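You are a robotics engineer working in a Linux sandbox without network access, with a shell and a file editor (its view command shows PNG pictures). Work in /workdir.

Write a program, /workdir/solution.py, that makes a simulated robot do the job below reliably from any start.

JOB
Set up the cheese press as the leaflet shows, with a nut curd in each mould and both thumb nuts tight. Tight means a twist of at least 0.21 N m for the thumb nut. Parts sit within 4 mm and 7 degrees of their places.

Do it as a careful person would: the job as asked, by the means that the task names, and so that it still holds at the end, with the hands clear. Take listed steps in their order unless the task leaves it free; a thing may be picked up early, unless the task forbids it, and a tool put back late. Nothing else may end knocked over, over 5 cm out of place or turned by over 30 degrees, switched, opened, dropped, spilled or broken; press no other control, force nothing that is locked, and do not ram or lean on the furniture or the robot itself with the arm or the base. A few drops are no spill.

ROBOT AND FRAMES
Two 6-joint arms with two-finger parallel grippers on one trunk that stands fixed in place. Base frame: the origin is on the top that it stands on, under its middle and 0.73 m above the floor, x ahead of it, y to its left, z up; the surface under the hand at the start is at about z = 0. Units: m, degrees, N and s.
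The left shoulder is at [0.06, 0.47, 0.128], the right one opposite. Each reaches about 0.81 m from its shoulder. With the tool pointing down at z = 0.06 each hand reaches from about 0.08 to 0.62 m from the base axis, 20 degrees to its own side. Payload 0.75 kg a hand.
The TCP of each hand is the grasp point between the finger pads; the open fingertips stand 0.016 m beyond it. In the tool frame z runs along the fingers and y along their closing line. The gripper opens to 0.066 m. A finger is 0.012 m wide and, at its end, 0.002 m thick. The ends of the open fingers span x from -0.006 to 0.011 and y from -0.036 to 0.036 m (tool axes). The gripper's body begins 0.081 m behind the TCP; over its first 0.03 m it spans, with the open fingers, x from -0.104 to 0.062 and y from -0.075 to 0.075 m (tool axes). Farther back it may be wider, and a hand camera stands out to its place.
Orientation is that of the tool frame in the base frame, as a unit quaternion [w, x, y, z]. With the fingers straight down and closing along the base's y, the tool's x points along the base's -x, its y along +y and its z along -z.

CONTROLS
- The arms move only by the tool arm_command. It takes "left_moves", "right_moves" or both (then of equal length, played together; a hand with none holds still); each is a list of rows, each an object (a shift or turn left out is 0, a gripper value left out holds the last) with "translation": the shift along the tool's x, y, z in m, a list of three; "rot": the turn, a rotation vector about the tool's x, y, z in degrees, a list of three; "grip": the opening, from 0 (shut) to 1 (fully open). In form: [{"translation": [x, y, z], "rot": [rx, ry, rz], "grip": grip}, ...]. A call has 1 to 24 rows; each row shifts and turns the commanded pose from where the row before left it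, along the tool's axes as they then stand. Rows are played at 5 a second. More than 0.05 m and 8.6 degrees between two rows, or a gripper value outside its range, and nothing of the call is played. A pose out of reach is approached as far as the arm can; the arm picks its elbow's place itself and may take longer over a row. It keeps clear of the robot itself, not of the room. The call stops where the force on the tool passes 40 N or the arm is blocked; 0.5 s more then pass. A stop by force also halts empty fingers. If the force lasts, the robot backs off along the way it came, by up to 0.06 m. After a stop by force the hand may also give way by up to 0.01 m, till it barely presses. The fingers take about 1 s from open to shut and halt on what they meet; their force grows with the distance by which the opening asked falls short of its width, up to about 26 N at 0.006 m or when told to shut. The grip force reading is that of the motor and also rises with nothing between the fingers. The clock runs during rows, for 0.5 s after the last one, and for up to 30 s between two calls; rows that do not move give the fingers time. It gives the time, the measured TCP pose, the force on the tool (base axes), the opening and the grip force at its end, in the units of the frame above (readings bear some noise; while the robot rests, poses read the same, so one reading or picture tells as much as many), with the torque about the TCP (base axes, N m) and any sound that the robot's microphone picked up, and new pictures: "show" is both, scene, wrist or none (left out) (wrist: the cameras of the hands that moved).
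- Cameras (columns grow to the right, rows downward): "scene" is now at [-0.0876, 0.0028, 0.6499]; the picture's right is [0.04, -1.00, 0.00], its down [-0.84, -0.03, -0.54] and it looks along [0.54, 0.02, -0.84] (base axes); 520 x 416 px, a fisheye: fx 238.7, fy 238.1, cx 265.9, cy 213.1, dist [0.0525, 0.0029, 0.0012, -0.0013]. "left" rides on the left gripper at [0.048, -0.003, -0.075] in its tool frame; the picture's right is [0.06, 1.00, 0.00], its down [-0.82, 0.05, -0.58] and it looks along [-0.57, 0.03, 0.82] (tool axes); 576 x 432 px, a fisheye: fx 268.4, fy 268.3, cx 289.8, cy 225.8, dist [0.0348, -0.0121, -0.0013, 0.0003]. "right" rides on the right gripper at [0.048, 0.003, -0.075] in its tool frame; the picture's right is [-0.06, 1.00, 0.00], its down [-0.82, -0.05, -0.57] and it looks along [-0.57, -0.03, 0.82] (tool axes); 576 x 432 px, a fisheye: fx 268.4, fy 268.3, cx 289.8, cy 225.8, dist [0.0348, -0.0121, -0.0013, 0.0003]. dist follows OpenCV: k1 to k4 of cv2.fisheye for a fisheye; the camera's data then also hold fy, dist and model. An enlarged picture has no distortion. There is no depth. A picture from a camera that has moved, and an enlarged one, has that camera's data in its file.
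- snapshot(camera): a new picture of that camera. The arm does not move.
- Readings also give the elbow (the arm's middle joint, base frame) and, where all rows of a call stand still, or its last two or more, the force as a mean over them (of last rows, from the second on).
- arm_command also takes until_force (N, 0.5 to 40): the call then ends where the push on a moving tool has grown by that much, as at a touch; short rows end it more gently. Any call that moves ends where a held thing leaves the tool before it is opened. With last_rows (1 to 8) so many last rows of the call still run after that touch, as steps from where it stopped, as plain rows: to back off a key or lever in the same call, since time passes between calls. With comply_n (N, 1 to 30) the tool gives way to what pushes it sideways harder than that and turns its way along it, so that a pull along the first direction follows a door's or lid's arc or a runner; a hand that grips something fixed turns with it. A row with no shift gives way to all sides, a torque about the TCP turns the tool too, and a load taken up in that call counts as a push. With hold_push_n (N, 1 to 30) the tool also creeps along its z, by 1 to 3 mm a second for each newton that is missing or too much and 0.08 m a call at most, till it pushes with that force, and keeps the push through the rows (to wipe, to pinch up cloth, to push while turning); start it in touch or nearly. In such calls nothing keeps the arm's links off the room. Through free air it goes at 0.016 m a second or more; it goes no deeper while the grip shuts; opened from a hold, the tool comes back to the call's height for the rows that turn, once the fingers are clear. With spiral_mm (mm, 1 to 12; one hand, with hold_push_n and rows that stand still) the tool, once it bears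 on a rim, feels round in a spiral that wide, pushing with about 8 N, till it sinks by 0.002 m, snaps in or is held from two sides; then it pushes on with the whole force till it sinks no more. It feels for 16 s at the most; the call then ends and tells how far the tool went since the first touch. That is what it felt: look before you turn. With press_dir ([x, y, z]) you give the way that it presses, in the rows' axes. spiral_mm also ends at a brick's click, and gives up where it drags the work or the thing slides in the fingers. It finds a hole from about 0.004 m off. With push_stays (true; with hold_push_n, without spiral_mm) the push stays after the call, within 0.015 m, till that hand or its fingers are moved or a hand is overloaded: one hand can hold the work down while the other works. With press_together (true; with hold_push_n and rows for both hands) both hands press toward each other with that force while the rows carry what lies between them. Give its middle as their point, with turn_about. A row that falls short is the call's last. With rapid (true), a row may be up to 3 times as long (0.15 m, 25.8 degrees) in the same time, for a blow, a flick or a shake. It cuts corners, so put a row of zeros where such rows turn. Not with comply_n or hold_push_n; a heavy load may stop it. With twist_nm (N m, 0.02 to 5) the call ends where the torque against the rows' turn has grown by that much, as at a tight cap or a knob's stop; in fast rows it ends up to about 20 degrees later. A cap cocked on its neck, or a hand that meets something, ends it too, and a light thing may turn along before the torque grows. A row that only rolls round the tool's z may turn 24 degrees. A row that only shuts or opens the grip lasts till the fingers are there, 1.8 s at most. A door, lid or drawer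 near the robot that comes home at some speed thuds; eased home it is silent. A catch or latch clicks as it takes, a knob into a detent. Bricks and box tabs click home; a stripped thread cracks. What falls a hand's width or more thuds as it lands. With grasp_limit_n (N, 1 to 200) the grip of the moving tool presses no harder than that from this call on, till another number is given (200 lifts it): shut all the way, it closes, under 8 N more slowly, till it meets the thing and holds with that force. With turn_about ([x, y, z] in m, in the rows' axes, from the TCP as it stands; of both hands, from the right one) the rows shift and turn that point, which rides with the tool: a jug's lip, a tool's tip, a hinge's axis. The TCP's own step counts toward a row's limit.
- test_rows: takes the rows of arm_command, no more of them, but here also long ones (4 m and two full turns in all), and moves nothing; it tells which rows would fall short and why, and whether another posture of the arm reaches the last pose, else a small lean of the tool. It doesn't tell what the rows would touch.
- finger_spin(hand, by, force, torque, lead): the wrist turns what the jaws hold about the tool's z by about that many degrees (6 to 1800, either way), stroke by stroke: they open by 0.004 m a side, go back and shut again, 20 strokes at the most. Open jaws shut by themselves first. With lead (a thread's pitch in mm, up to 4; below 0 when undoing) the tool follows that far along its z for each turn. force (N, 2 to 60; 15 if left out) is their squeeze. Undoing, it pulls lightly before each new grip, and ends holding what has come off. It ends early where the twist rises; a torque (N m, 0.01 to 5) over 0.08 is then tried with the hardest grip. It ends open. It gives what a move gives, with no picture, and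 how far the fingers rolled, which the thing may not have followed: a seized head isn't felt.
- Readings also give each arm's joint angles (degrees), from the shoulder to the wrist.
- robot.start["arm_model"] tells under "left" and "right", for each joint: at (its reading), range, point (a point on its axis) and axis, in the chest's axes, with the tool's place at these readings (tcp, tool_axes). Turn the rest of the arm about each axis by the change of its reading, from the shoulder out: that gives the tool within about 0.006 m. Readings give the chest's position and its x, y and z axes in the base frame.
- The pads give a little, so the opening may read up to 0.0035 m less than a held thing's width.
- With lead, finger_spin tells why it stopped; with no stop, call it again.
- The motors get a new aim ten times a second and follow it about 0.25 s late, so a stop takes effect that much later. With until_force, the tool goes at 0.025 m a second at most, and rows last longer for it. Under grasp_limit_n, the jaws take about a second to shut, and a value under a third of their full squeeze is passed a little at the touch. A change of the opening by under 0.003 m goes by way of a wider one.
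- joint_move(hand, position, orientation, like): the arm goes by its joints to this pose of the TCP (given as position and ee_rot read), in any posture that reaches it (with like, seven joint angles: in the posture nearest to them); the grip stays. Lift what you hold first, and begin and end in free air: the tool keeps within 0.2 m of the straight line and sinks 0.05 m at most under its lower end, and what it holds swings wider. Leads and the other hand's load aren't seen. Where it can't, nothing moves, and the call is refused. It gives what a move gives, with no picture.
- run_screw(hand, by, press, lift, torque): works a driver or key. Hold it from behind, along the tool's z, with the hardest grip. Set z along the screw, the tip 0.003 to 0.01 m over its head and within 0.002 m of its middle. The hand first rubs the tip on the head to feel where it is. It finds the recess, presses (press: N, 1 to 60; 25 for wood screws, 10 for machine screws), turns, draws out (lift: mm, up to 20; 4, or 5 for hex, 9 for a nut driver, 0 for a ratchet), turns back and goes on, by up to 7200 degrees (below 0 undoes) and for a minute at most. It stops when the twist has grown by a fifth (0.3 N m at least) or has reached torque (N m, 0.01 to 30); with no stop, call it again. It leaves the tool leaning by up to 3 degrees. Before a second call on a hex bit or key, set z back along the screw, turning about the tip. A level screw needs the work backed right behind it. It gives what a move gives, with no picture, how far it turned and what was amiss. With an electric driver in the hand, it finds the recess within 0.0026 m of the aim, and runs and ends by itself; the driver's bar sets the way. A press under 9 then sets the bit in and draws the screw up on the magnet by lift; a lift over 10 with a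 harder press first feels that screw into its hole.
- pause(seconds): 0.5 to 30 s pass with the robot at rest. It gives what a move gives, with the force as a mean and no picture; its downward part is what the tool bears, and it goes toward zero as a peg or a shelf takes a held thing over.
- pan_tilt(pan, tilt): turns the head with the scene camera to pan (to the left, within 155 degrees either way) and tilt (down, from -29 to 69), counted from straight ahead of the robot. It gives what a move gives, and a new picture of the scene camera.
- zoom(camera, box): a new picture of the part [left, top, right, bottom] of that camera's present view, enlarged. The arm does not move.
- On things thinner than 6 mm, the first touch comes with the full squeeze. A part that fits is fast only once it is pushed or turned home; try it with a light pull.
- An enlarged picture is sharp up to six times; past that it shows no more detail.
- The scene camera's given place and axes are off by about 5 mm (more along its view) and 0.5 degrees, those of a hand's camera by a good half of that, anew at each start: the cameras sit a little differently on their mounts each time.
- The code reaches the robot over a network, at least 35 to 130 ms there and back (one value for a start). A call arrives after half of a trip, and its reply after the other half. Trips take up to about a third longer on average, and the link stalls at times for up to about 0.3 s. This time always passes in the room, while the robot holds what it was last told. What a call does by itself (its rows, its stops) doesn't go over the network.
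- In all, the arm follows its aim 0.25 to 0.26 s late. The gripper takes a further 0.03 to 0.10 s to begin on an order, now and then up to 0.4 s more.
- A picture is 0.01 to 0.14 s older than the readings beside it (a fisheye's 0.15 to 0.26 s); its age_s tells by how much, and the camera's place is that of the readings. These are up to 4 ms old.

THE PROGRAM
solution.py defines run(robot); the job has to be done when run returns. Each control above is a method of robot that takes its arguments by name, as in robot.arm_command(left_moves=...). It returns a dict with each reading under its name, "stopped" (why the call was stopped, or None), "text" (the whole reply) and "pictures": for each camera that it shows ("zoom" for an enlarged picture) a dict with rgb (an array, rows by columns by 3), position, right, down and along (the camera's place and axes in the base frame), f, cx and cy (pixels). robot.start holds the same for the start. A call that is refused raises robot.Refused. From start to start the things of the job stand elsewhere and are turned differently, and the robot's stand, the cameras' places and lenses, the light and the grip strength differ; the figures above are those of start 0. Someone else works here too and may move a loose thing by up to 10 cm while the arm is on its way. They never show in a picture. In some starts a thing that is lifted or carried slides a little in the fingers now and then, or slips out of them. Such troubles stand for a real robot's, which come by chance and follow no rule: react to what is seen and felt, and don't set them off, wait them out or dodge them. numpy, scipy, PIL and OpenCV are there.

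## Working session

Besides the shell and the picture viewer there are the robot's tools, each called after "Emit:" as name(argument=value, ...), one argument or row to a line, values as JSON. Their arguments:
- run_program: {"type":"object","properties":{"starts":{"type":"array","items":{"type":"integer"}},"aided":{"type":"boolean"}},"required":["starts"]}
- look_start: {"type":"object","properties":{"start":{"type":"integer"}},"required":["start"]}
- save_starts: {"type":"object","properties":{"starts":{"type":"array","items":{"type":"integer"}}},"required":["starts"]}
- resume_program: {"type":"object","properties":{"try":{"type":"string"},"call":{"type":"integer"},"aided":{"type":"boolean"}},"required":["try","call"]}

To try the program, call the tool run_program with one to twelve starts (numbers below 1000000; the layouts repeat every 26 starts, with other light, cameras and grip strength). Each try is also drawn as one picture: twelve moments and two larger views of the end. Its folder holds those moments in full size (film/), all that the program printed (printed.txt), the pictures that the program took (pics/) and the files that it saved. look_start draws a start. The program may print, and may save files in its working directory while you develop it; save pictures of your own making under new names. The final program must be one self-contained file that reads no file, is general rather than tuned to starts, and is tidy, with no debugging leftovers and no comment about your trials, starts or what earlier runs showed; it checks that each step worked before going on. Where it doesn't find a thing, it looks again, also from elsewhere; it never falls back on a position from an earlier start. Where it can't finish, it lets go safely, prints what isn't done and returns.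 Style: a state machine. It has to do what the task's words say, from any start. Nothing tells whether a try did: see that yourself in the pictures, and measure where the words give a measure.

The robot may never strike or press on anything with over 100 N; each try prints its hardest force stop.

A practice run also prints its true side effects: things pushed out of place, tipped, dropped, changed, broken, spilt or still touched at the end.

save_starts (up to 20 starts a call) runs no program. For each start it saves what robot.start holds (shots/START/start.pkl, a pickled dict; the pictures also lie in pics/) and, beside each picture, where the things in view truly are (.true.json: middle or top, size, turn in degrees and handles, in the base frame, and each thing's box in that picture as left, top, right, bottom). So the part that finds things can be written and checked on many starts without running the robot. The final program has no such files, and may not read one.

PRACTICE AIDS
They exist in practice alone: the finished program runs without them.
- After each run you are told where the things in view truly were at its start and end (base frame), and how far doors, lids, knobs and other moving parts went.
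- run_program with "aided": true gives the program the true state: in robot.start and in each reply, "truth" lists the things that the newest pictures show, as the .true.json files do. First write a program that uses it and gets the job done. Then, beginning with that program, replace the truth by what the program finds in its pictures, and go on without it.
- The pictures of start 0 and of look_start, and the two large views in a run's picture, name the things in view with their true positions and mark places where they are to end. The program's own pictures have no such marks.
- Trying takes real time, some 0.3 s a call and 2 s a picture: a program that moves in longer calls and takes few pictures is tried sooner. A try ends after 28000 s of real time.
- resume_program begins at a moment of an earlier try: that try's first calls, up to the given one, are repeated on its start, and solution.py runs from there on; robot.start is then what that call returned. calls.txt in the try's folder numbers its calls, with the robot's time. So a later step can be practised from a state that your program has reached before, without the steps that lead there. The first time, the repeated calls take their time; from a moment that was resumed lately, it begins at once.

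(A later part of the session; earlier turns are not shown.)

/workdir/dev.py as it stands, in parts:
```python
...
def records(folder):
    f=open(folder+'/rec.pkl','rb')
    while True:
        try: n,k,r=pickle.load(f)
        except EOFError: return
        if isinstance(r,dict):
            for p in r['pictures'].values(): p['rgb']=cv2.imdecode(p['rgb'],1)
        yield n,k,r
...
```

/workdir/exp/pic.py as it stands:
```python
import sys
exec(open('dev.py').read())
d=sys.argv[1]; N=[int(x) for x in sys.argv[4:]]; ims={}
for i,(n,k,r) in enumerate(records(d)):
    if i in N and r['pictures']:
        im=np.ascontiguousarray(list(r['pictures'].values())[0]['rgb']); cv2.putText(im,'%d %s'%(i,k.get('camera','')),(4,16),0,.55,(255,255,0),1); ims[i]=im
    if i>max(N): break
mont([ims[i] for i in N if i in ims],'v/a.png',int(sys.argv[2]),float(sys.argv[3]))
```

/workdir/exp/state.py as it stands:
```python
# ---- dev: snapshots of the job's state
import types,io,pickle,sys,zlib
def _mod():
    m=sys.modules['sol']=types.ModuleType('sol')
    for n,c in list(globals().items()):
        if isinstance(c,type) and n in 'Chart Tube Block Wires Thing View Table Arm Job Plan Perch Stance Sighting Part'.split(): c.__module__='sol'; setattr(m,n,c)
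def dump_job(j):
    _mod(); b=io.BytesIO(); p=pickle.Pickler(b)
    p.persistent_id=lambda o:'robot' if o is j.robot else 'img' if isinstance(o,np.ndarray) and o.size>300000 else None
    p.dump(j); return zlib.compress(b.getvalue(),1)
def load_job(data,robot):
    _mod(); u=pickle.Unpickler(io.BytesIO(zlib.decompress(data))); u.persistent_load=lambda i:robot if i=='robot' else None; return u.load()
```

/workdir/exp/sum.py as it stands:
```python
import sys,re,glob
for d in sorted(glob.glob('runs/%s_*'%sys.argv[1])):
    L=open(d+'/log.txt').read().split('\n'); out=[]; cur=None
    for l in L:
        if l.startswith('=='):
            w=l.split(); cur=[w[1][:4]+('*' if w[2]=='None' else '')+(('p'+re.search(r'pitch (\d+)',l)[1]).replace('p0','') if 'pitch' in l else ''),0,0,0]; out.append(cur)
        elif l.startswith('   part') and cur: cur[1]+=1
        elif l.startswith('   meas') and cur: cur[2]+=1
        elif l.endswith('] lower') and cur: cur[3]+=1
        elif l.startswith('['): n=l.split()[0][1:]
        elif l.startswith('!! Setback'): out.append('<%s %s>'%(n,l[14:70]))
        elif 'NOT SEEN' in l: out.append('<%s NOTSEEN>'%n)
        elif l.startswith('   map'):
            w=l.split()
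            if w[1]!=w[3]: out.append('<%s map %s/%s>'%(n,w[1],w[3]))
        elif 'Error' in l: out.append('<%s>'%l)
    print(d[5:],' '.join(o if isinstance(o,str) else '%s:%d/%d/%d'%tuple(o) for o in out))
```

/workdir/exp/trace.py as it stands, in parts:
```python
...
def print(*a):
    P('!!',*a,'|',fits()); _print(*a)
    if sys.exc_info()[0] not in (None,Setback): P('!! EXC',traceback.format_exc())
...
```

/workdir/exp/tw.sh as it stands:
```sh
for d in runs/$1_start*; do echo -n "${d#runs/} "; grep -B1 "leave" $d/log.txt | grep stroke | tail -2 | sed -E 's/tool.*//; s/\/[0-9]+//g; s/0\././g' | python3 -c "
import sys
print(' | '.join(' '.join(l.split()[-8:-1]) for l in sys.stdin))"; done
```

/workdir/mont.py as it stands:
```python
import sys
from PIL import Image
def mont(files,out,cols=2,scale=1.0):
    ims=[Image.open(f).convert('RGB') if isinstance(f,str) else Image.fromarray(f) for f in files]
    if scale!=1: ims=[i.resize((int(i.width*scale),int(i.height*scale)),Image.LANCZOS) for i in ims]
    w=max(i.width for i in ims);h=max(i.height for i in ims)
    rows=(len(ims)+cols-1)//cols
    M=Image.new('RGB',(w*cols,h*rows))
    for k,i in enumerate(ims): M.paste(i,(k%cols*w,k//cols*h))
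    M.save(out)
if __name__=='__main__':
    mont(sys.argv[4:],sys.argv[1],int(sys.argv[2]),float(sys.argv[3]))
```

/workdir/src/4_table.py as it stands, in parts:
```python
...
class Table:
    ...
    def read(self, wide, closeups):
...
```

```bash
cd /workdir && grep -n '!!\|^==\|seat' runs/042_start40/log.txt | cut -c1-250 | head -24; python3 exp/sum.py 042 | sed -E 's/ [a-z*]+(p[0-9]+)?:[345]\/[24]\/1//g; s/ perc:[045]\/0\/0//g' | cut -c1-300; bash exp/tw.sh 042
```

```text
2:   seat set() OK base:0.77/454[-0.1,0.1,0.2]  []
4:== disc ('disc', -1) left cost 14.9 at [ 202.9 -117.7   10. ] tilt 0 pitch 15 x 5 spot None
38:   seat {('disc', -1)} OK base:0.77/449[-0.,0.,0.] disc:81/101 c82 [('d-1', -41.3, -0.2, 16.0)]
40:== disc None right cost 18.8 at [ 298.7 -318.9   10. ] tilt 0 pitch 0 x 3 spot [120.  -41.4   0. ]
64:   seat set() OK base:0.77/449[0.,0.,0.] disc:81/101 c88 [('d-1', -41.3, -0.2, 16.0)]
66:== disc ('disc', 1) left cost 14.6 at [118.9 -43.5  -0. ] tilt 0 pitch 15 x 1 spot None
94:   seat {('disc', 1)} OK base:0.77/442[0.,0.,0.] disc:84/100 c94 disc:82/101 c74 [('d1', 42.1, 0.4, 16.1), ('d-1', -41.3, -0.2, 16.0)]
96:== mould ('mould', -1) left cost -0.2 at [503.4 311.4   9.9] tilt 0 pitch 0 x 3 spot None
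127:   seat {('mould', -1)} OK base:0.76/434[-0.,-0.,0.] mould:80/166 c99 disc:85/100 c94 disc:74/41 c04 [('m-1', -41.1, 0.6, 16.1), ('d1', 42.1, 0.4, 16.1), ('d-1', -42.1, -0.1, 16.0)]
129:== mould None right cost 5.3 at [ 481.9 -239.7    9.7] tilt 0 pitch 0 x 3 spot [135.  -56.4   0. ]
155:   seat set() OK base:0.77/438[0.,-0.,0.] mould:80/167 c99 disc:86/100 c94 disc:74/41 c04 [('m-1', -41.1, 0.6, 16.1), ('d1', 42.1, 0.5, 16.1), ('d-1', -42.2, -0.1, 16.0)]
157:== mould ('mould', 1) left cost 0.9 at [135.7 -57.   -0.1] tilt 0 pitch 0 x 3 spot None
188:   seat {('mould', 1)} OK base:0.76/436[-0.,0.,0.] mould:71/209 c98 mould:80/167 c99 disc:60/40 c04 disc:66/43 c03 [('m-1', -41.1, 0.6, 16.1), ('d1', 41.1, 0.2, 16.0), ('d-1', -40.3, 0.1, 16.0)]
190:== curd ('curd', 1) left cost -0.4 at [392.3 277.4  10.3] tilt 0 pitch 0 x 3 spot None
221:   seat {('curd', 1)} NOT SEEN {('mould', 1)} base:0.76/432[0.,-0.,0.] curd:45/49 c77 mould:27/204 c62 mould:82/163 c99 disc:74/41 c04 [('c1', 41.8, 0.4, 24.9), ('m-1', -41.1, 0.6, 16.1), ('d-1', -42.1, -0.1, 16.0)]
224:   seat {('mould', 1)} NOT SEEN {('mould', 1)}  curd:49/98 c67 mould:27/204 c62 mould:80/167 c99 disc:74/41 c04 [('c1', 41.8, 0.4, 24.9), ('m-1', -41.1, 0.6, 16.1), ('d-1', -42.1, -0.1, 16.0)]
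226:   seat {('mould', 1)} NOT SEEN {('mould', 1)} all:0.84/135[0.8,0.9,1.8] curd:00/0 c50 mould:00/0 c50 mould:00/0 c50 disc:00/0 c50 [('c1', 41.8, 0.4, 24.9), ('m-1', -41.1, 0.6, 16.1), ('d-1', -42.1, -0.1, 16.0)]
228:   seat {('mould', 1)} NOT SEEN {('mould', 1)} all:0.85/140[-0.2,-0.7,1.,] curd:00/0 c50 mould:00/0 c50 mould:00/0 c50 disc:00/0 c50 [('c1', 41.8, 0.4, 24.9), ('m-1', -41.1, 0.6, 16.1), ('d-1', -42.1, -0.1, 16.0)]
230:   seat {('mould', 1)} NOT SEEN {('mould', 1)} all:0.80/441[0.4,-0.2,0.6] curd:15/51 c27 mould:28/106 c86 mould:93/91 c99 disc:75/8 c91 [('c1', 41.8, 0.4, 24.9), ('m-1', -41.3, 0.6, 16.1), ('d-1', -41.1, 0.0, 16.0)]
232:   seat {('mould', 1)} NOT SEEN {('mould', 1)} all:0.73/416[-0.3,-0.6,1.2] curd:22/45 c34 mould:31/88 c87 mould:75/9 c92 disc:00/0 c50 [('c1', 41.8, 0.4, 24.9), ('m-1', -41.1, 0.5, 16.1), ('d-1', -41.1, 0.0, 16.0)]
234:!! Setback in prepare: a mould is missing under other parts | mould:0.70/30[2.2,0.5,3.7] mould:0.65/30[2.6,0.3,2.2] mould:0.46/36[2.6,0.2,1.8] mould:0.43/36[3.,0.1,3.5] mould:0.75/34[3.,,1.4,-1.4] mould:0.46/47[1.3,-0.8,3.,] mould:0.28/39[0.9,1.1
237:   seat {('mould', 1)} NOT SEEN {('mould', 1)} base:0.76/433[0.,0.,0.] curd:49/98 c68 mould:26/205 c62 mould:81/164 c99 disc:73/41 c04 [('c1', 41.8, 0.4, 24.9), ('m-1', -41.1, 0.6, 16.1), ('d-1', -42.2, -0.1, 16.0)]
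240:   seat {('mould', 1)} NOT SEEN {('mould', 1)}  curd:49/98 c67 mould:27/204 c61 mould:80/167 c99 disc:74/41 c04 [('c1', 41.8, 0.4, 24.9), ('m-1', -41.1, 0.6, 16.1), ('d-1', -42.2, -0.1, 16.0)]
242:   seat {('mould', 1)} NOT SEEN {('mould', 1)} all:0.84/136[0.5,0.7,1.7] curd:00/0 c50 mould:00/0 c50 mould:00/0 c50 disc:00/0 c50 [('c1', 41.8, 0.4, 24.9), ('m-1', -41.1, 0.6, 16.1), ('d-1', -42.2, -0.1, 16.0)]
042_start39 follp15:4/6/2 spri:4/4/2 sprip45:4/4/2 nut:8/2/1 perc:3/0/0
042_start40 <300 NOTSEEN> <300 map 8/9> <312 NOTSEEN> <312 map 8/9> <312 NOTSEEN> <312 map 8/9> <312 NOTSEEN> <312 map 8/9> <312 NOTSEEN> <312 map 8/9> <312 NOTSEEN> <312 prepare: a mould is missing under other parts | mould:0.> <339 NOTSEEN> <339 map 8/9> <350 NOTSEEN> <350 map 8/9> <350 NOTSEEN> <
042_start41 moul:0/0/0 <134 reach: the mould is no longer where it was | all:0.43/39> bar:4/6/2 nutp15:10/2/1 perc:3/0/0
042_start42 disc*:4/0/0 <64 carry: the left arm stopped in row 20 (left hand): the h> nutp15:9/2/1 perc:3/0/0
042_start43 bar*:4/0/0 <452 carry: the left arm stopped in row 12 (left hand): the h> barp15:4/6/1 nutp15:9/2/1 perc:3/0/0
042_start44 bar:4/6/2 nut:8/2/1
042_start45 curd:4/5/2 <260 align: the right arm stopped in row 2 (right hand): the > <280 NOTSEEN> <280 map 7/8> <304 NOTSEEN> nutp15:10/2/1
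042_start46 bar:4/6/3 nutp15:9/2/1
042_start47 disc:0/0/0 <13 reach: the disc is no longer where it was | all:0.67/351> follp15:4/4/2 bar:4/6/2 nutp15:8/2/1 perc:3/0/0 perc:6/0/0
042_start48 curd:4/0/0 <239 grasp: the left arm stopped in row 4 (left hand): the he> <245 NOTSEEN> foll:0/0/0 <302 reach: the follower is no longer where it was | all:0.56> nut:9/2/1
042_start49 <0 map 11/13> <13 map 11/13> <13 map 11/13> <13 map 11/13> <13 map 12/13> follp15:7/2/1 bar:4/4/2 spri:0/0/0 <543 reach: the spring is no longer where it was | all:0.62/1> nutp15:10/2/1 perc:3/0/0
042_start50 curd:5/0/0 <187 carry: the left arm stopped in row 9 (left hand): the he> <192 NOTSEEN> nut:12/2/1
042_start39 795 18:.08 18:.10 18:.25 10:.35 4:.40 2:.43 | 6:.28 6:.31 4:.30 4:.27 5:.31 4:.27 4:.35
042_start40 
042_start41 18:.02 18:.06 18:.17 16:.27 8:.33 5:.35 4:.39 | 6:.28 6:.28 6:.30 5:.26 5:.32 4:.35 3:.39
042_start42 stroke 837 18:.16 15:.24 8:.34 4:.30 4:.32 | 8:.27 6:.29 6:.31 5:.27 5:.33 4:.32 4:.34
042_start43 stroke 888 18:.10 18:.21 12:.33 4:.39 2:.36 | 7:.22 7:.34 4:.32 4:.32 5:.28 5:.39 2:.39
042_start44 754 18:.10 18:.17 15:.29 6:.30 6:.39 2:.43 | 14:.19 12:.23 9:.24 8:.28 6:.29 5:.32 4:.33
042_start45 18:.05 18:.06 18:.15 18:.30 6:.33 5:.34 4:.43 | 7:.29 8:.35 5:.37 4:.34 4:.36 4:.37 4:.43
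042_start46 18:.05 18:.06 18:.11 18:.17 16:.30 6:.37 3:.38 | 11:.21 12:.26 7:.29 6:.29 6:.32 5:.34 4:.35
042_start47 855 18:.07 18:.10 18:.22 13:.32 6:.38 3:.40 | 9:.22 9:.30 6:.29 6:.32 5:.34 5:.36 4:.37
042_start48 780 18:.11 18:.14 18:.31 5:.26 5:.33 4:.40 | 6:.29 6:.32 6:.22 6:.23 12:.33 5:.42 2:.39
042_start49 12:.29 6:.36 3:.24 3:.19 9:.22 11:.40 2:.41 | 9:.21 9:.14 11:.23 9:.30 5:.33 4:.32 4:.32
042_start50 18:.03 18:.13 18:.28 7:.29 6:.25 6:.42 2:.36 | 7:.28 6:.28 6:.34 4:.30 4:.31 5:.32 5:.34
```

```bash
cd /workdir && grep -n -B32 -A8 'passed its limit' runs/042_start45/log.txt | cut -c1-230 | head -60
```

```text
177-      align rel [ 0.5  0.3 54.1] tilt [0. 0.] F [0.8, 1.4, 3.0]
178-      align rel [ 0.8  0.4 50.5] tilt [0. 0.] F [0.5, 1.1, 2.2]
179-      align rel [-0.   0.7 46.9] tilt [0. 0.] F [0.5, 1.3, 3.2]
180-      align rel [ 0.5  0.3 43.1] tilt [0.1 0.1] F [1.0, 1.1, 3.3]
181-      align rel [-0.   0.7 40.9] tilt [ 0.1 -0. ] F [0.9, 2.2, 2.0]
182-   meas 251 rel [-0.2  0.7 41. ] tilt [ 0.3 -0.2] miss 0.7 held [ 1.9  0.1 33.5] all:0.80/404[-0.1,-0.,-0.4] curd:0.74/70[0.,0.,0.] curd:0.74/70[0.,0.,0.] press:0.75/332[0.,-0.,-0.4] mould:0.67/85[-0.,,0.1,-0.,]
183-[251 411s] lower
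184-      lower rel [-0.2  0.6 39.1] tilt [ 0.2 -0.1] F [1.0, 1.7, 3.6]
185-      lower rel [-0.6  0.9 37.1] tilt [ 0.3 -0.2] F [-0.4, 0.2, 1.6]
186-      lower rel [-0.6  0.7 35.6] tilt [ 0.3 -0.2] F [-0.1, 1.3, 3.2]
187-      lower rel [-0.1  0.5 34.2] tilt [ 0.2 -0.1] F [0.3, 1.9, 2.2]
188-      lower rel [ 0.3  0.2 30.9] tilt [ 0.2 -0.1] F [0.2, -0.6, 1.7]
189-      lower rel [ 0.   0.4 29.7] tilt [ 0.2 -0.1] F [1.0, 1.8, 2.0]
190-      lower rel [ 0.6  0.1 27.3] tilt [ 0.2 -0.1] F [1.6, 1.9, 2.7]
191-   end 260 rel [-0.  -0.1 53.9] tilt [-0.3 -0. ] held [ 1.   0.2 30.7] all:0.79/399[0.,-0.,-0.1] curd:0.65/71[-0.1,-0.1,0.,] curd:0.89/45[-2.,-3.9,1.9]
192-[260 422s] align
193-   meas 261 rel [ 1.6 -1.  51.8] tilt [-0.6  0.5] miss 1.9 held [-1.   0.2 32.5] all:0.87/351[-0.4,-0.6,-0.3] curd:0.69/44[0.,,0.1,-0.,] curd:0.79/44[0.5,1.1,-2.3] press:0.80/333[-0.,-0.1,-0.4] mould:0.73/40[0.1,0.,-0.,]
194-      align rel [ 0.6 -0.  50.4] tilt [-0.5  0.2] F [-1.4, -2.8, 6.3]
195-      align rel [ 0.5  0.  50.3] tilt [-0.4  0.2] F [-2.7, -3.3, 7.6]
196-      align rel [ 0.4  0.1 50.1] tilt [-0.4  0.1] F [-1.2, -1.1, 10.6]
197-      align rel [-0.2  0.6 49.3] tilt [-0.3 -0.1] F [0.0, -0.5, 11.4]
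198-      align rel [-0.3  0.9 49.1] tilt [-0.3 -0.1] F [-0.7, -0.2, 17.9]
199-      align rel [-0.3  1.  49.1] tilt [-0.4 -0.3] F [-2.8, -6.4, 15.3]
200-      align rel [-0.3  0.9 49. ] tilt [-0.4 -0.3] F [-1.1, -2.7, 20.9]
201-      align rel [-0.2  0.9 49. ] tilt [-0.4 -0.3] F [-8.1, -15.9, 15.9]
202-      align rel [-0.3  0.5 48.9] tilt [-0.3 -0. ] F [-4.0, -9.4, 23.7]
203-      align rel [-0.4  0.4 49. ] tilt [-0.3 -0. ] F [-10.6, -21.3, 18.0]
204-      align rel [-0.3  0.4 49. ] tilt [-0.3 -0. ] F [-10.3, -20.3, 21.0]
205-      align rel [-0.3  0.4 49. ] tilt [-0.1 -0. ] F [-11.2, -24.9, 22.0]
206-      align rel [-0.3  0.4 49. ] tilt [-0.1 -0. ] F [-10.3, -22.8, 26.5]
207-      align rel [-0.2  0.3 49. ] tilt [-0.1 -0. ] F [-10.3, -21.5, 27.1]
208-      align rel [-0.1  0.2 49. ] tilt [-0.3 -0. ] F [-9.7, -22.0, 28.8]
209:      TEXT 277 arm_command ['stopped in row 2 (right hand): the force on the tool passed its limit at 43 N (the readings are from after the stop); the commanded pose is now the measured one']
210:!! Setback in align: the right arm stopped in row 2 (right hand): the force on the tool passed its limit at 43 N (the readings are from after the stop); the commanded pose is now the measured one | 
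211-[277 439s] recover
212-[280 444s] survey
213-   seat {('curd', 1)} NOT SEEN {('curd', 1)} base:0.76/686[0.,0.6,0.,] curd:22/64 c01 curd:75/53 c87 mould:86/314 c90 disc:00/0 c50 [('c-1', -42.4, 1.4, 26.0), ('m-1', -42.2, -0.8, 16.0), ('d-1', -41.7, -0.2, 16.0)]
214-   map 7 of 8 []
215-[290 450s] put_aside
216-[290 450s] carry
217-[291 459s] align
218-   meas 292 rel [-0.3  1.1 27.7] tilt [-0.3 -0.8] miss 1.1 held [-0.9  0.3 32.3] all:0.93/142[0.4,-0.4,0.7] curd:0.63/46[-0.1,-0.1,0.2] curd:0.65/45[-0.1,-0.1,0.,]
```

```bash
cd /workdir && sed -n '165,221p' runs/042_start40/log.txt | cut -c1-230 | grep -v '^   part'; sed -n '160,176p' runs/042_start45/log.txt | cut -c1-230; python3 exp/pic.py runs/042_start45 3 .8 251 260 261; cp v/a.png v/b.png; grep -n 'TEXT\|^==' runs/042_start40/log.txt | head -30 | cut -c1-200
```

```text
[236 420s] carry
[238 428s] align
   meas 239 rel [-0.   1.1 48.4] tilt [ 0.7 -0. ] miss 1.1 held [ 2.3 -0.  45.7] all:0.76/421[0.3,-0.9,-0.6] mould:0.80/158[0.1,-0.,-0.,] press:0.82/241[0.3,0.1,-0.7] disc:0.81/37[-0.1,-0.3,-0.,]
      align rel [-0.1  1.  41.1] tilt [ 0.2 -0.2] F [-0.7, -0.7, 4.4]
      align rel [-0.4 -0.1 36. ] tilt [0.1 0.2] F [-0.3, 0.1, 3.3]
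      align rel [-0.6  0.4 31.4] tilt [0.1 0.2] F [-0.8, -0.8, 2.7]
      align rel [-0.4  0.2 27.1] tilt [-0.2  0. ] F [0.0, -0.6, 2.9]
      align rel [-0.6  0.  23.1] tilt [-0.1 -0. ] F [-0.5, 0.0, 2.3]
      align rel [ 0.1 -0.4 19.3] tilt [-0.1 -0. ] F [-0.4, -0.2, 3.5]
      align rel [-0.1 -0.6 15.6] tilt [-0.1 -0. ] F [-0.5, -1.1, 3.3]
      align rel [-0.1 -0.5 12.4] tilt [-0.1 -0. ] F [-0.2, 0.0, 2.6]
   meas 248 rel [-0.3 -0.3 11.8] tilt [-0.2 -0.5] miss 0.4 held [ 2.4 -0.  45.7] all:0.77/403[0.3,-0.1,0.1] mould:0.86/157[-0.,0.,0.] press:0.72/268[0.2,0.,-0.2] disc:0.85/43[-0.3,0.3,-0.,]
[248 437s] lower
      lower rel [-0.6  0.3  9.3] tilt [-0.2 -0.5] F [-0.3, -0.7, 3.5]
      lower rel [-0.6  0.5  7.5] tilt [-0.2 -0.5] F [-0.1, -1.1, 1.6]
      lower rel [0.5 0.6 5. ] tilt [-0.2 -0.5] F [0.6, -1.4, 2.3]
      lower rel [0.5 0.  3.3] tilt [ 0.1 -0.5] F [-0.6, -0.8, 3.1]
      lower rel [-0.3 -0.1  1.2] tilt [ 0.2 -0.6] F [0.1, -0.9, 2.7]
      lower rel [-0.5 -0.3  0.6] tilt [ 0.2 -0.5] F [-2.4, -0.3, 12.9]
   end 255 rel [-0.4 -0.5  0.4] tilt [ 0.  -0.5] held [ 2.6 -0.  45.6] all:0.77/393[-0.3,-0.1,0.4] mould:0.88/125[-0.,-0.,,0.1]
[255 444s] release
[256 445s] leave
[257 447s] survey
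   seat {('mould', 1)} OK base:0.76/436[-0.,0.,0.] mould:71/209 c98 mould:80/167 c99 disc:60/40 c04 disc:66/43 c03 [('m-1', -41.1, 0.6, 16.1), ('d1', 41.1, 0.2, 16.0), ('d-1', -40.3, 0.1, 16.0)]
   map 9 of 9 []
== curd ('curd', 1) left cost -0.4 at [392.3 277.4  10.3] tilt 0 pitch 0 x 3 spot None
[268 454s] reach
[277 473s] grasp
   held 280 w 42.9 [ 2.2 -0.1 32.8] [0.9 0.1] all:0.85/215[-0.1,0.1,0.3] curd:0.86/71[-0.,,0.1,0.,]
[280 477s] carry
[281 482s] align
   meas 282 rel [ 1.8 -0.2 68.7] tilt [ 0.2 -0.3] miss 1.8 held [ 2.3 -0.1 32.8] all:0.76/430[-0.1,-1.1,-0.8] curd:0.86/71[-0.,-0.,0.] press:0.75/271[0.3,0.,-1.1] mould:0.68/87[-0.3,0.1,-0.,]
      align rel [ 0.7  0.5 63.7] tilt [ 0.4 -0.3] F [0.2, -0.4, 3.3]
      align rel [ 0.6  0.  58.4] tilt [-0.2 -0. ] F [0.6, -1.5, 2.4]
      align rel [-0.2  0.3 55.4] tilt [-0.   0.1] F [0.3, -1.1, 2.7]
      align rel [ 0.   0.4 52. ] tilt [-0.2 -0.1] F [-1.3, -0.7, 2.8]
      align rel [ 0.   0.7 49. ] tilt [-0.1 -0.2] F [-0.5, -0.9, 2.9]
      align rel [-0.1  0.1 45. ] tilt [0.2 0.1] F [0.8, -0.2, 3.1]
      align rel [-0.   0.5 42.2] tilt [0.  0.1] F [-0.3, -0.8, 3.1]
   meas 290 rel [-0.2  0.7 42.3] tilt [0.1 0.2] miss 0.7 held [ 2.3 -0.1 32.9] all:0.71/453[0.1,-0.,-0.3] curd:0.87/71[0.1,0.,-0.1] press:0.72/309[0.5,0.3,-1.1] mould:0.62/89[-0.2,-0.1,-0.,]
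[290 490s] lower
      lower rel [-0.2  0.3 39.5] tilt [0.2 0.1] F [0.5, -0.6, 2.6]
      lower rel [ 0.1  0.5 37.8] tilt [-0.1  0.1] F [-0.5, -0.2, 2.2]
      lower rel [-0.3  0.7 36.2] tilt [0.1 0.2] F [-0.6, -0.7, 2.2]
      lower rel [-0.5  0.4 34.2] tilt [ 0.1 -0. ] F [-0.8, 0.1, 2.3]
      lower rel [-0.9  0.  32.6] tilt [ 0.1 -0. ] F [-0.4, -1.6, 2.9]
      lower rel [-0.8 -0.2 30.9] tilt [ 0.1 -0. ] F [-0.4, -1.5, 3.3]
      lower rel [ 0.1  0.4 28.4] tilt [0.2 0.1] F [-0.1, -0.7, 2.5]
   end 298 rel [ 0.   0.6 28.3] tilt [ 0.  -0.1] held [ 2.4 -0.1 32.8] all:0.71/431[-0.,,0.1,-0.,] curd:0.82/64[-0.1,0.1,0.1]
[298 497s] release
[299 499s] leave
[300 500s] survey
   seat {('curd', 1)} NOT SEEN {('mould', 1)} base:0.76/432[0.,-0.,0.] curd:45/49 c77 mould:27/204 c62 mould:82/163 c99 disc:74/41 c04 [('c1', 41.8, 0.4, 24.9), ('m-1', -41.1, 0.6, 16.1), ('d-1', -42.1, -0.1, 16.0)]
[216 360s] leave
[217 362s] survey
   seat {('curd', -1)} OK base:0.76/681[-0.,-0.,-0.] curd:77/57 c89 mould:90/313 c99 mould:85/313 c89 disc:82/58 c97 disc:00/0 c50 [('m-1', -42.2, -0.8, 16.0), ('d1', 41.5, 0.5, 16.0), ('d-1', -41.7, -0.2, 16.0)]
   map 8 of 8 []
== curd ('curd', 1) right cost 0.1 at [347.2 -26.8  10.1] tilt 0 pitch 0 x 3 spot None
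[228 370s] reach
   part 232 off [  1.4   0.9 -44.9] all:0.83/261[0.7,0.3,-1.,] curd:0.90/78[-0.1,-0.2,0.,] col0.98
   part 234 off [  0.4   1.3 -17.7] all:0.84/245[-0.3,-0.4,-0.1] curd:0.92/88[0.1,-0.1,-0.1] col0.98
   part 236 off [ 1.3  0.8 -2.9] all:0.84/248[0.2,0.3,1.1] curd:0.86/90[0.2,0.1,-0.,] col0.98
   part 238 off [1.3 0.7 0. ] all:0.85/247[-0.1,-0.2,0.2] curd:0.83/90[0.1,-0.,-0.1] col0.98
[238 394s] grasp
   held 241 w 42.8 [ 1.9  0.1 33.4] [0.7 0. ] all:0.96/152[-0.7,-0.2,1.2] curd:0.88/70[0.1,0.1,-0.1]
[241 398s] carry
[242 403s] align
   meas 243 rel [-0.8 -2.4 67.8] tilt [-0.3  0.2] miss 2.5 held [ 1.9  0.1 33.5] all:0.85/395[-0.3,-0.4,-1.3] curd:0.76/70[-0.,-0.,-0.1] press:0.80/316[-0.,-0.1,-0.6] mould:0.76/85[0.1,0.2,-0.,]
      align rel [ 0.1 -1.4 62.3] tilt [0. 0.] F [1.2, 0.7, 2.6]
      align rel [-0.2  0.3 58.3] tilt [0. 0.] F [0.1, 1.1, 2.6]
4:== disc ('disc', -1) left cost 14.9 at [ 202.9 -117.7   10. ] tilt 0 pitch 15 x 5 spot None
40:== disc None right cost 18.8 at [ 298.7 -318.9   10. ] tilt 0 pitch 0 x 3 spot [120.  -41.4   0. ]
66:== disc ('disc', 1) left cost 14.6 at [118.9 -43.5  -0. ] tilt 0 pitch 15 x 1 spot None
96:== mould ('mould', -1) left cost -0.2 at [503.4 311.4   9.9] tilt 0 pitch 0 x 3 spot None
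129:== mould None right cost 5.3 at [ 481.9 -239.7    9.7] tilt 0 pitch 0 x 3 spot [135.  -56.4   0. ]
157:== mould ('mould', 1) left cost 0.9 at [135.7 -57.   -0.1] tilt 0 pitch 0 x 3 spot None
190:== curd ('curd', 1) left cost -0.4 at [392.3 277.4  10.3] tilt 0 pitch 0 x 3 spot None
```

View /workdir/v/b.png

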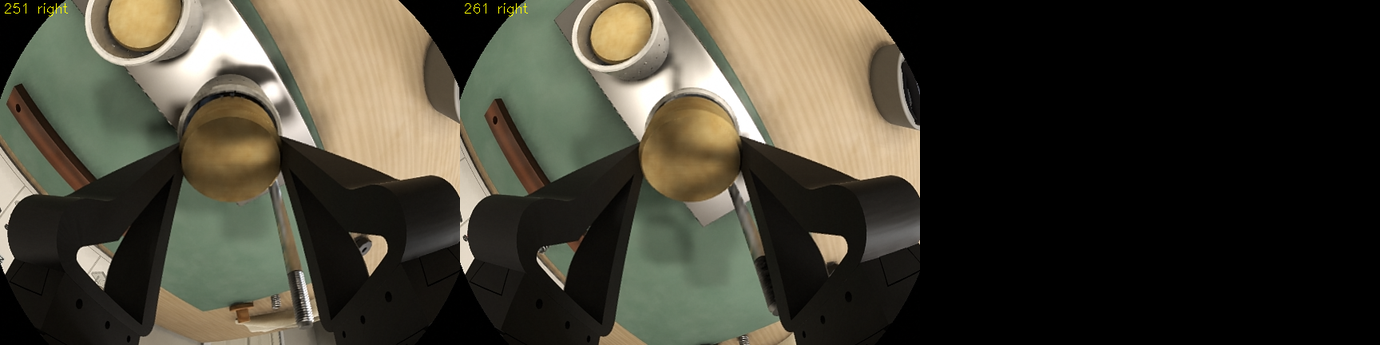

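```bash
cd /workdir && python3 exp/pic.py runs/042_start45 3 .85 251 259 261; cp v/a.png v/b.png; python3 exp/pic.py runs/042_start40 3 .85 260 261 290 298 302 303 
```

```text
(no output)
```

View /workdir/v/b.png

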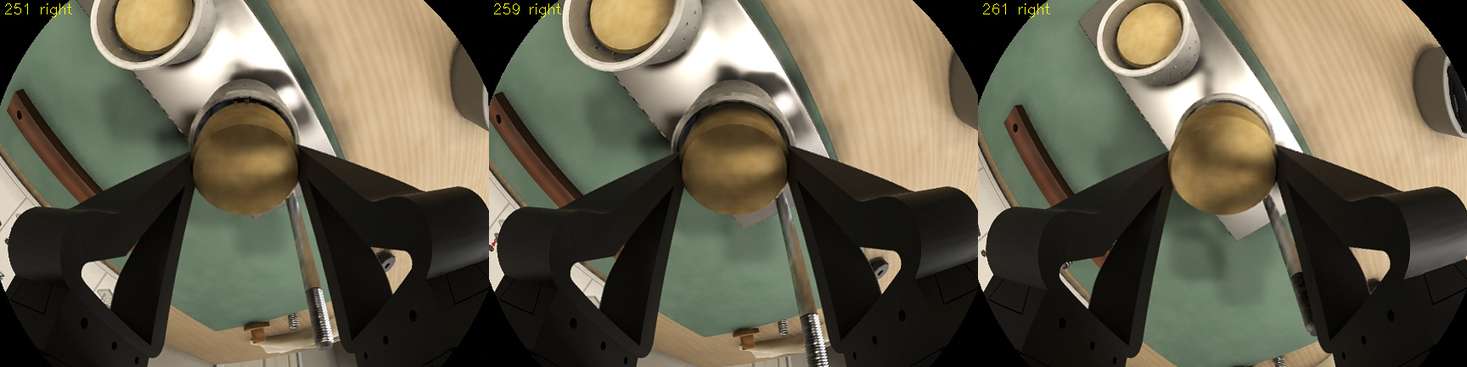

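View /workdir/v/a.png

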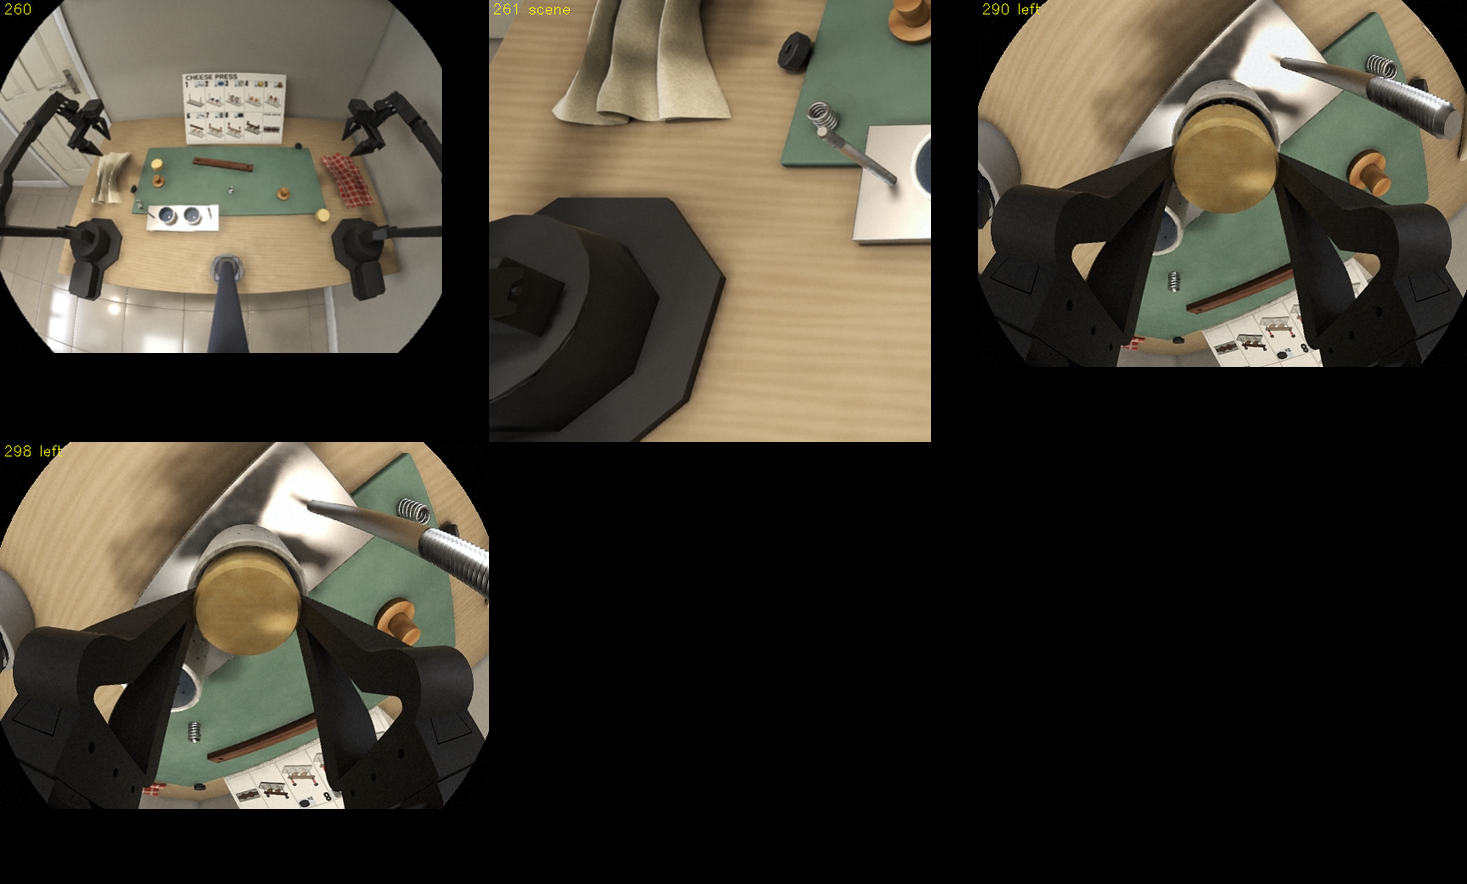

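```bash
cd /workdir && sed -n '299,345p' runs/042_start40/calls.txt | cut -c1-60 | grep -v zoom | paste - - ; python3 exp/pic.py runs/042_start40 3 .85 262 305 340 341 342 343 344 345; python3 - <<'E'
exec(open('/workdir/dev.py').read())
for i,(n,k,r) in enumerate(records('/workdir/runs/042_start40')):
    if 297<=i<=301 and n=='arm_command': print(i,r['left_position'],r['left_width'],r['left_wrist_force'],[{a:np.round(np.array(b)*(1000 if a=='translation' else 1),1).tolist() for a,b in x.items()} for x in k['left_moves'][:6]])
    if i>302: break
E
```

```text
299 498.9 s arm_command	300 500.5 s arm_command
301 506.0 s arm_command	302 506.8 s arm_command
303 507.8 s arm_command	304 508.9 s pan_tilt
331 550.5 s arm_command	332 550.6 s snapshot
333 557.7 s arm_command	334 557.8 s snapshot
335 561.2 s arm_command	336 561.3 s snapshot
337 567.3 s arm_command	338 567.4 s snapshot
339 575.7 s arm_command	340 575.8 s snapshot
341 576.0 s snapshot	342 577.2 s pan_tilt
297 [0.1657, 0.1955, 0.0892] 0.0429 [-0.1, -0.7, 2.5] [{'translation': [-0.1, -0.0, 2.0], 'rot': [-0.0, -0.0, -0.0]}, {}]
299 [0.1658, 0.1958, 0.0876] 0.0621 [-1.1, 2.0, 1.9] [{'grip': 0.9}, {}]
300 [0.1642, 0.1936, 0.1252] 0.0621 [0.4, -0.1, -4.3] [{'translation': [-4.9, 0.2, -20.0], 'rot': [0.8, -1.9, -0.4]}, {'translation': [-0.4, 0.3, -9.4], 'rot': [-0.0, 0.1, -0.1]}, {'translation': [-0.7, 0.2, -10.0], 'rot': [0.0, 0.0, 0.0]}, {'translation': [-0.7, 0.2, -10.0], 'rot': [0.0, 0.0, 0.0]}, {}]
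301 [0.316, 0.3824, 0.2461] 0.0621 [1.6, 0.0, 2.8] [{'translation': [-0.7, 2.5, -2.1], 'rot': [-0.1, 0.2, -0.2]}, {'translation': [-2.6, 13.7, -2.7], 'rot': [0.9, 1.0, 1.5]}, {'translation': [-1.6, 13.6, -3.1], 'rot': [1.1, 0.8, 1.6]}, {'translation': [-0.6, 13.4, -3.6], 'rot': [1.2, 0.6, 1.6]}, {'translation': [0.3, 13.2, -4.0], 'rot': [1.3, 0.4, 1.7]}, {'translation': [1.3, 12.8, -4.5], 'rot': [1.3, 0.2, 1.7]}]
```

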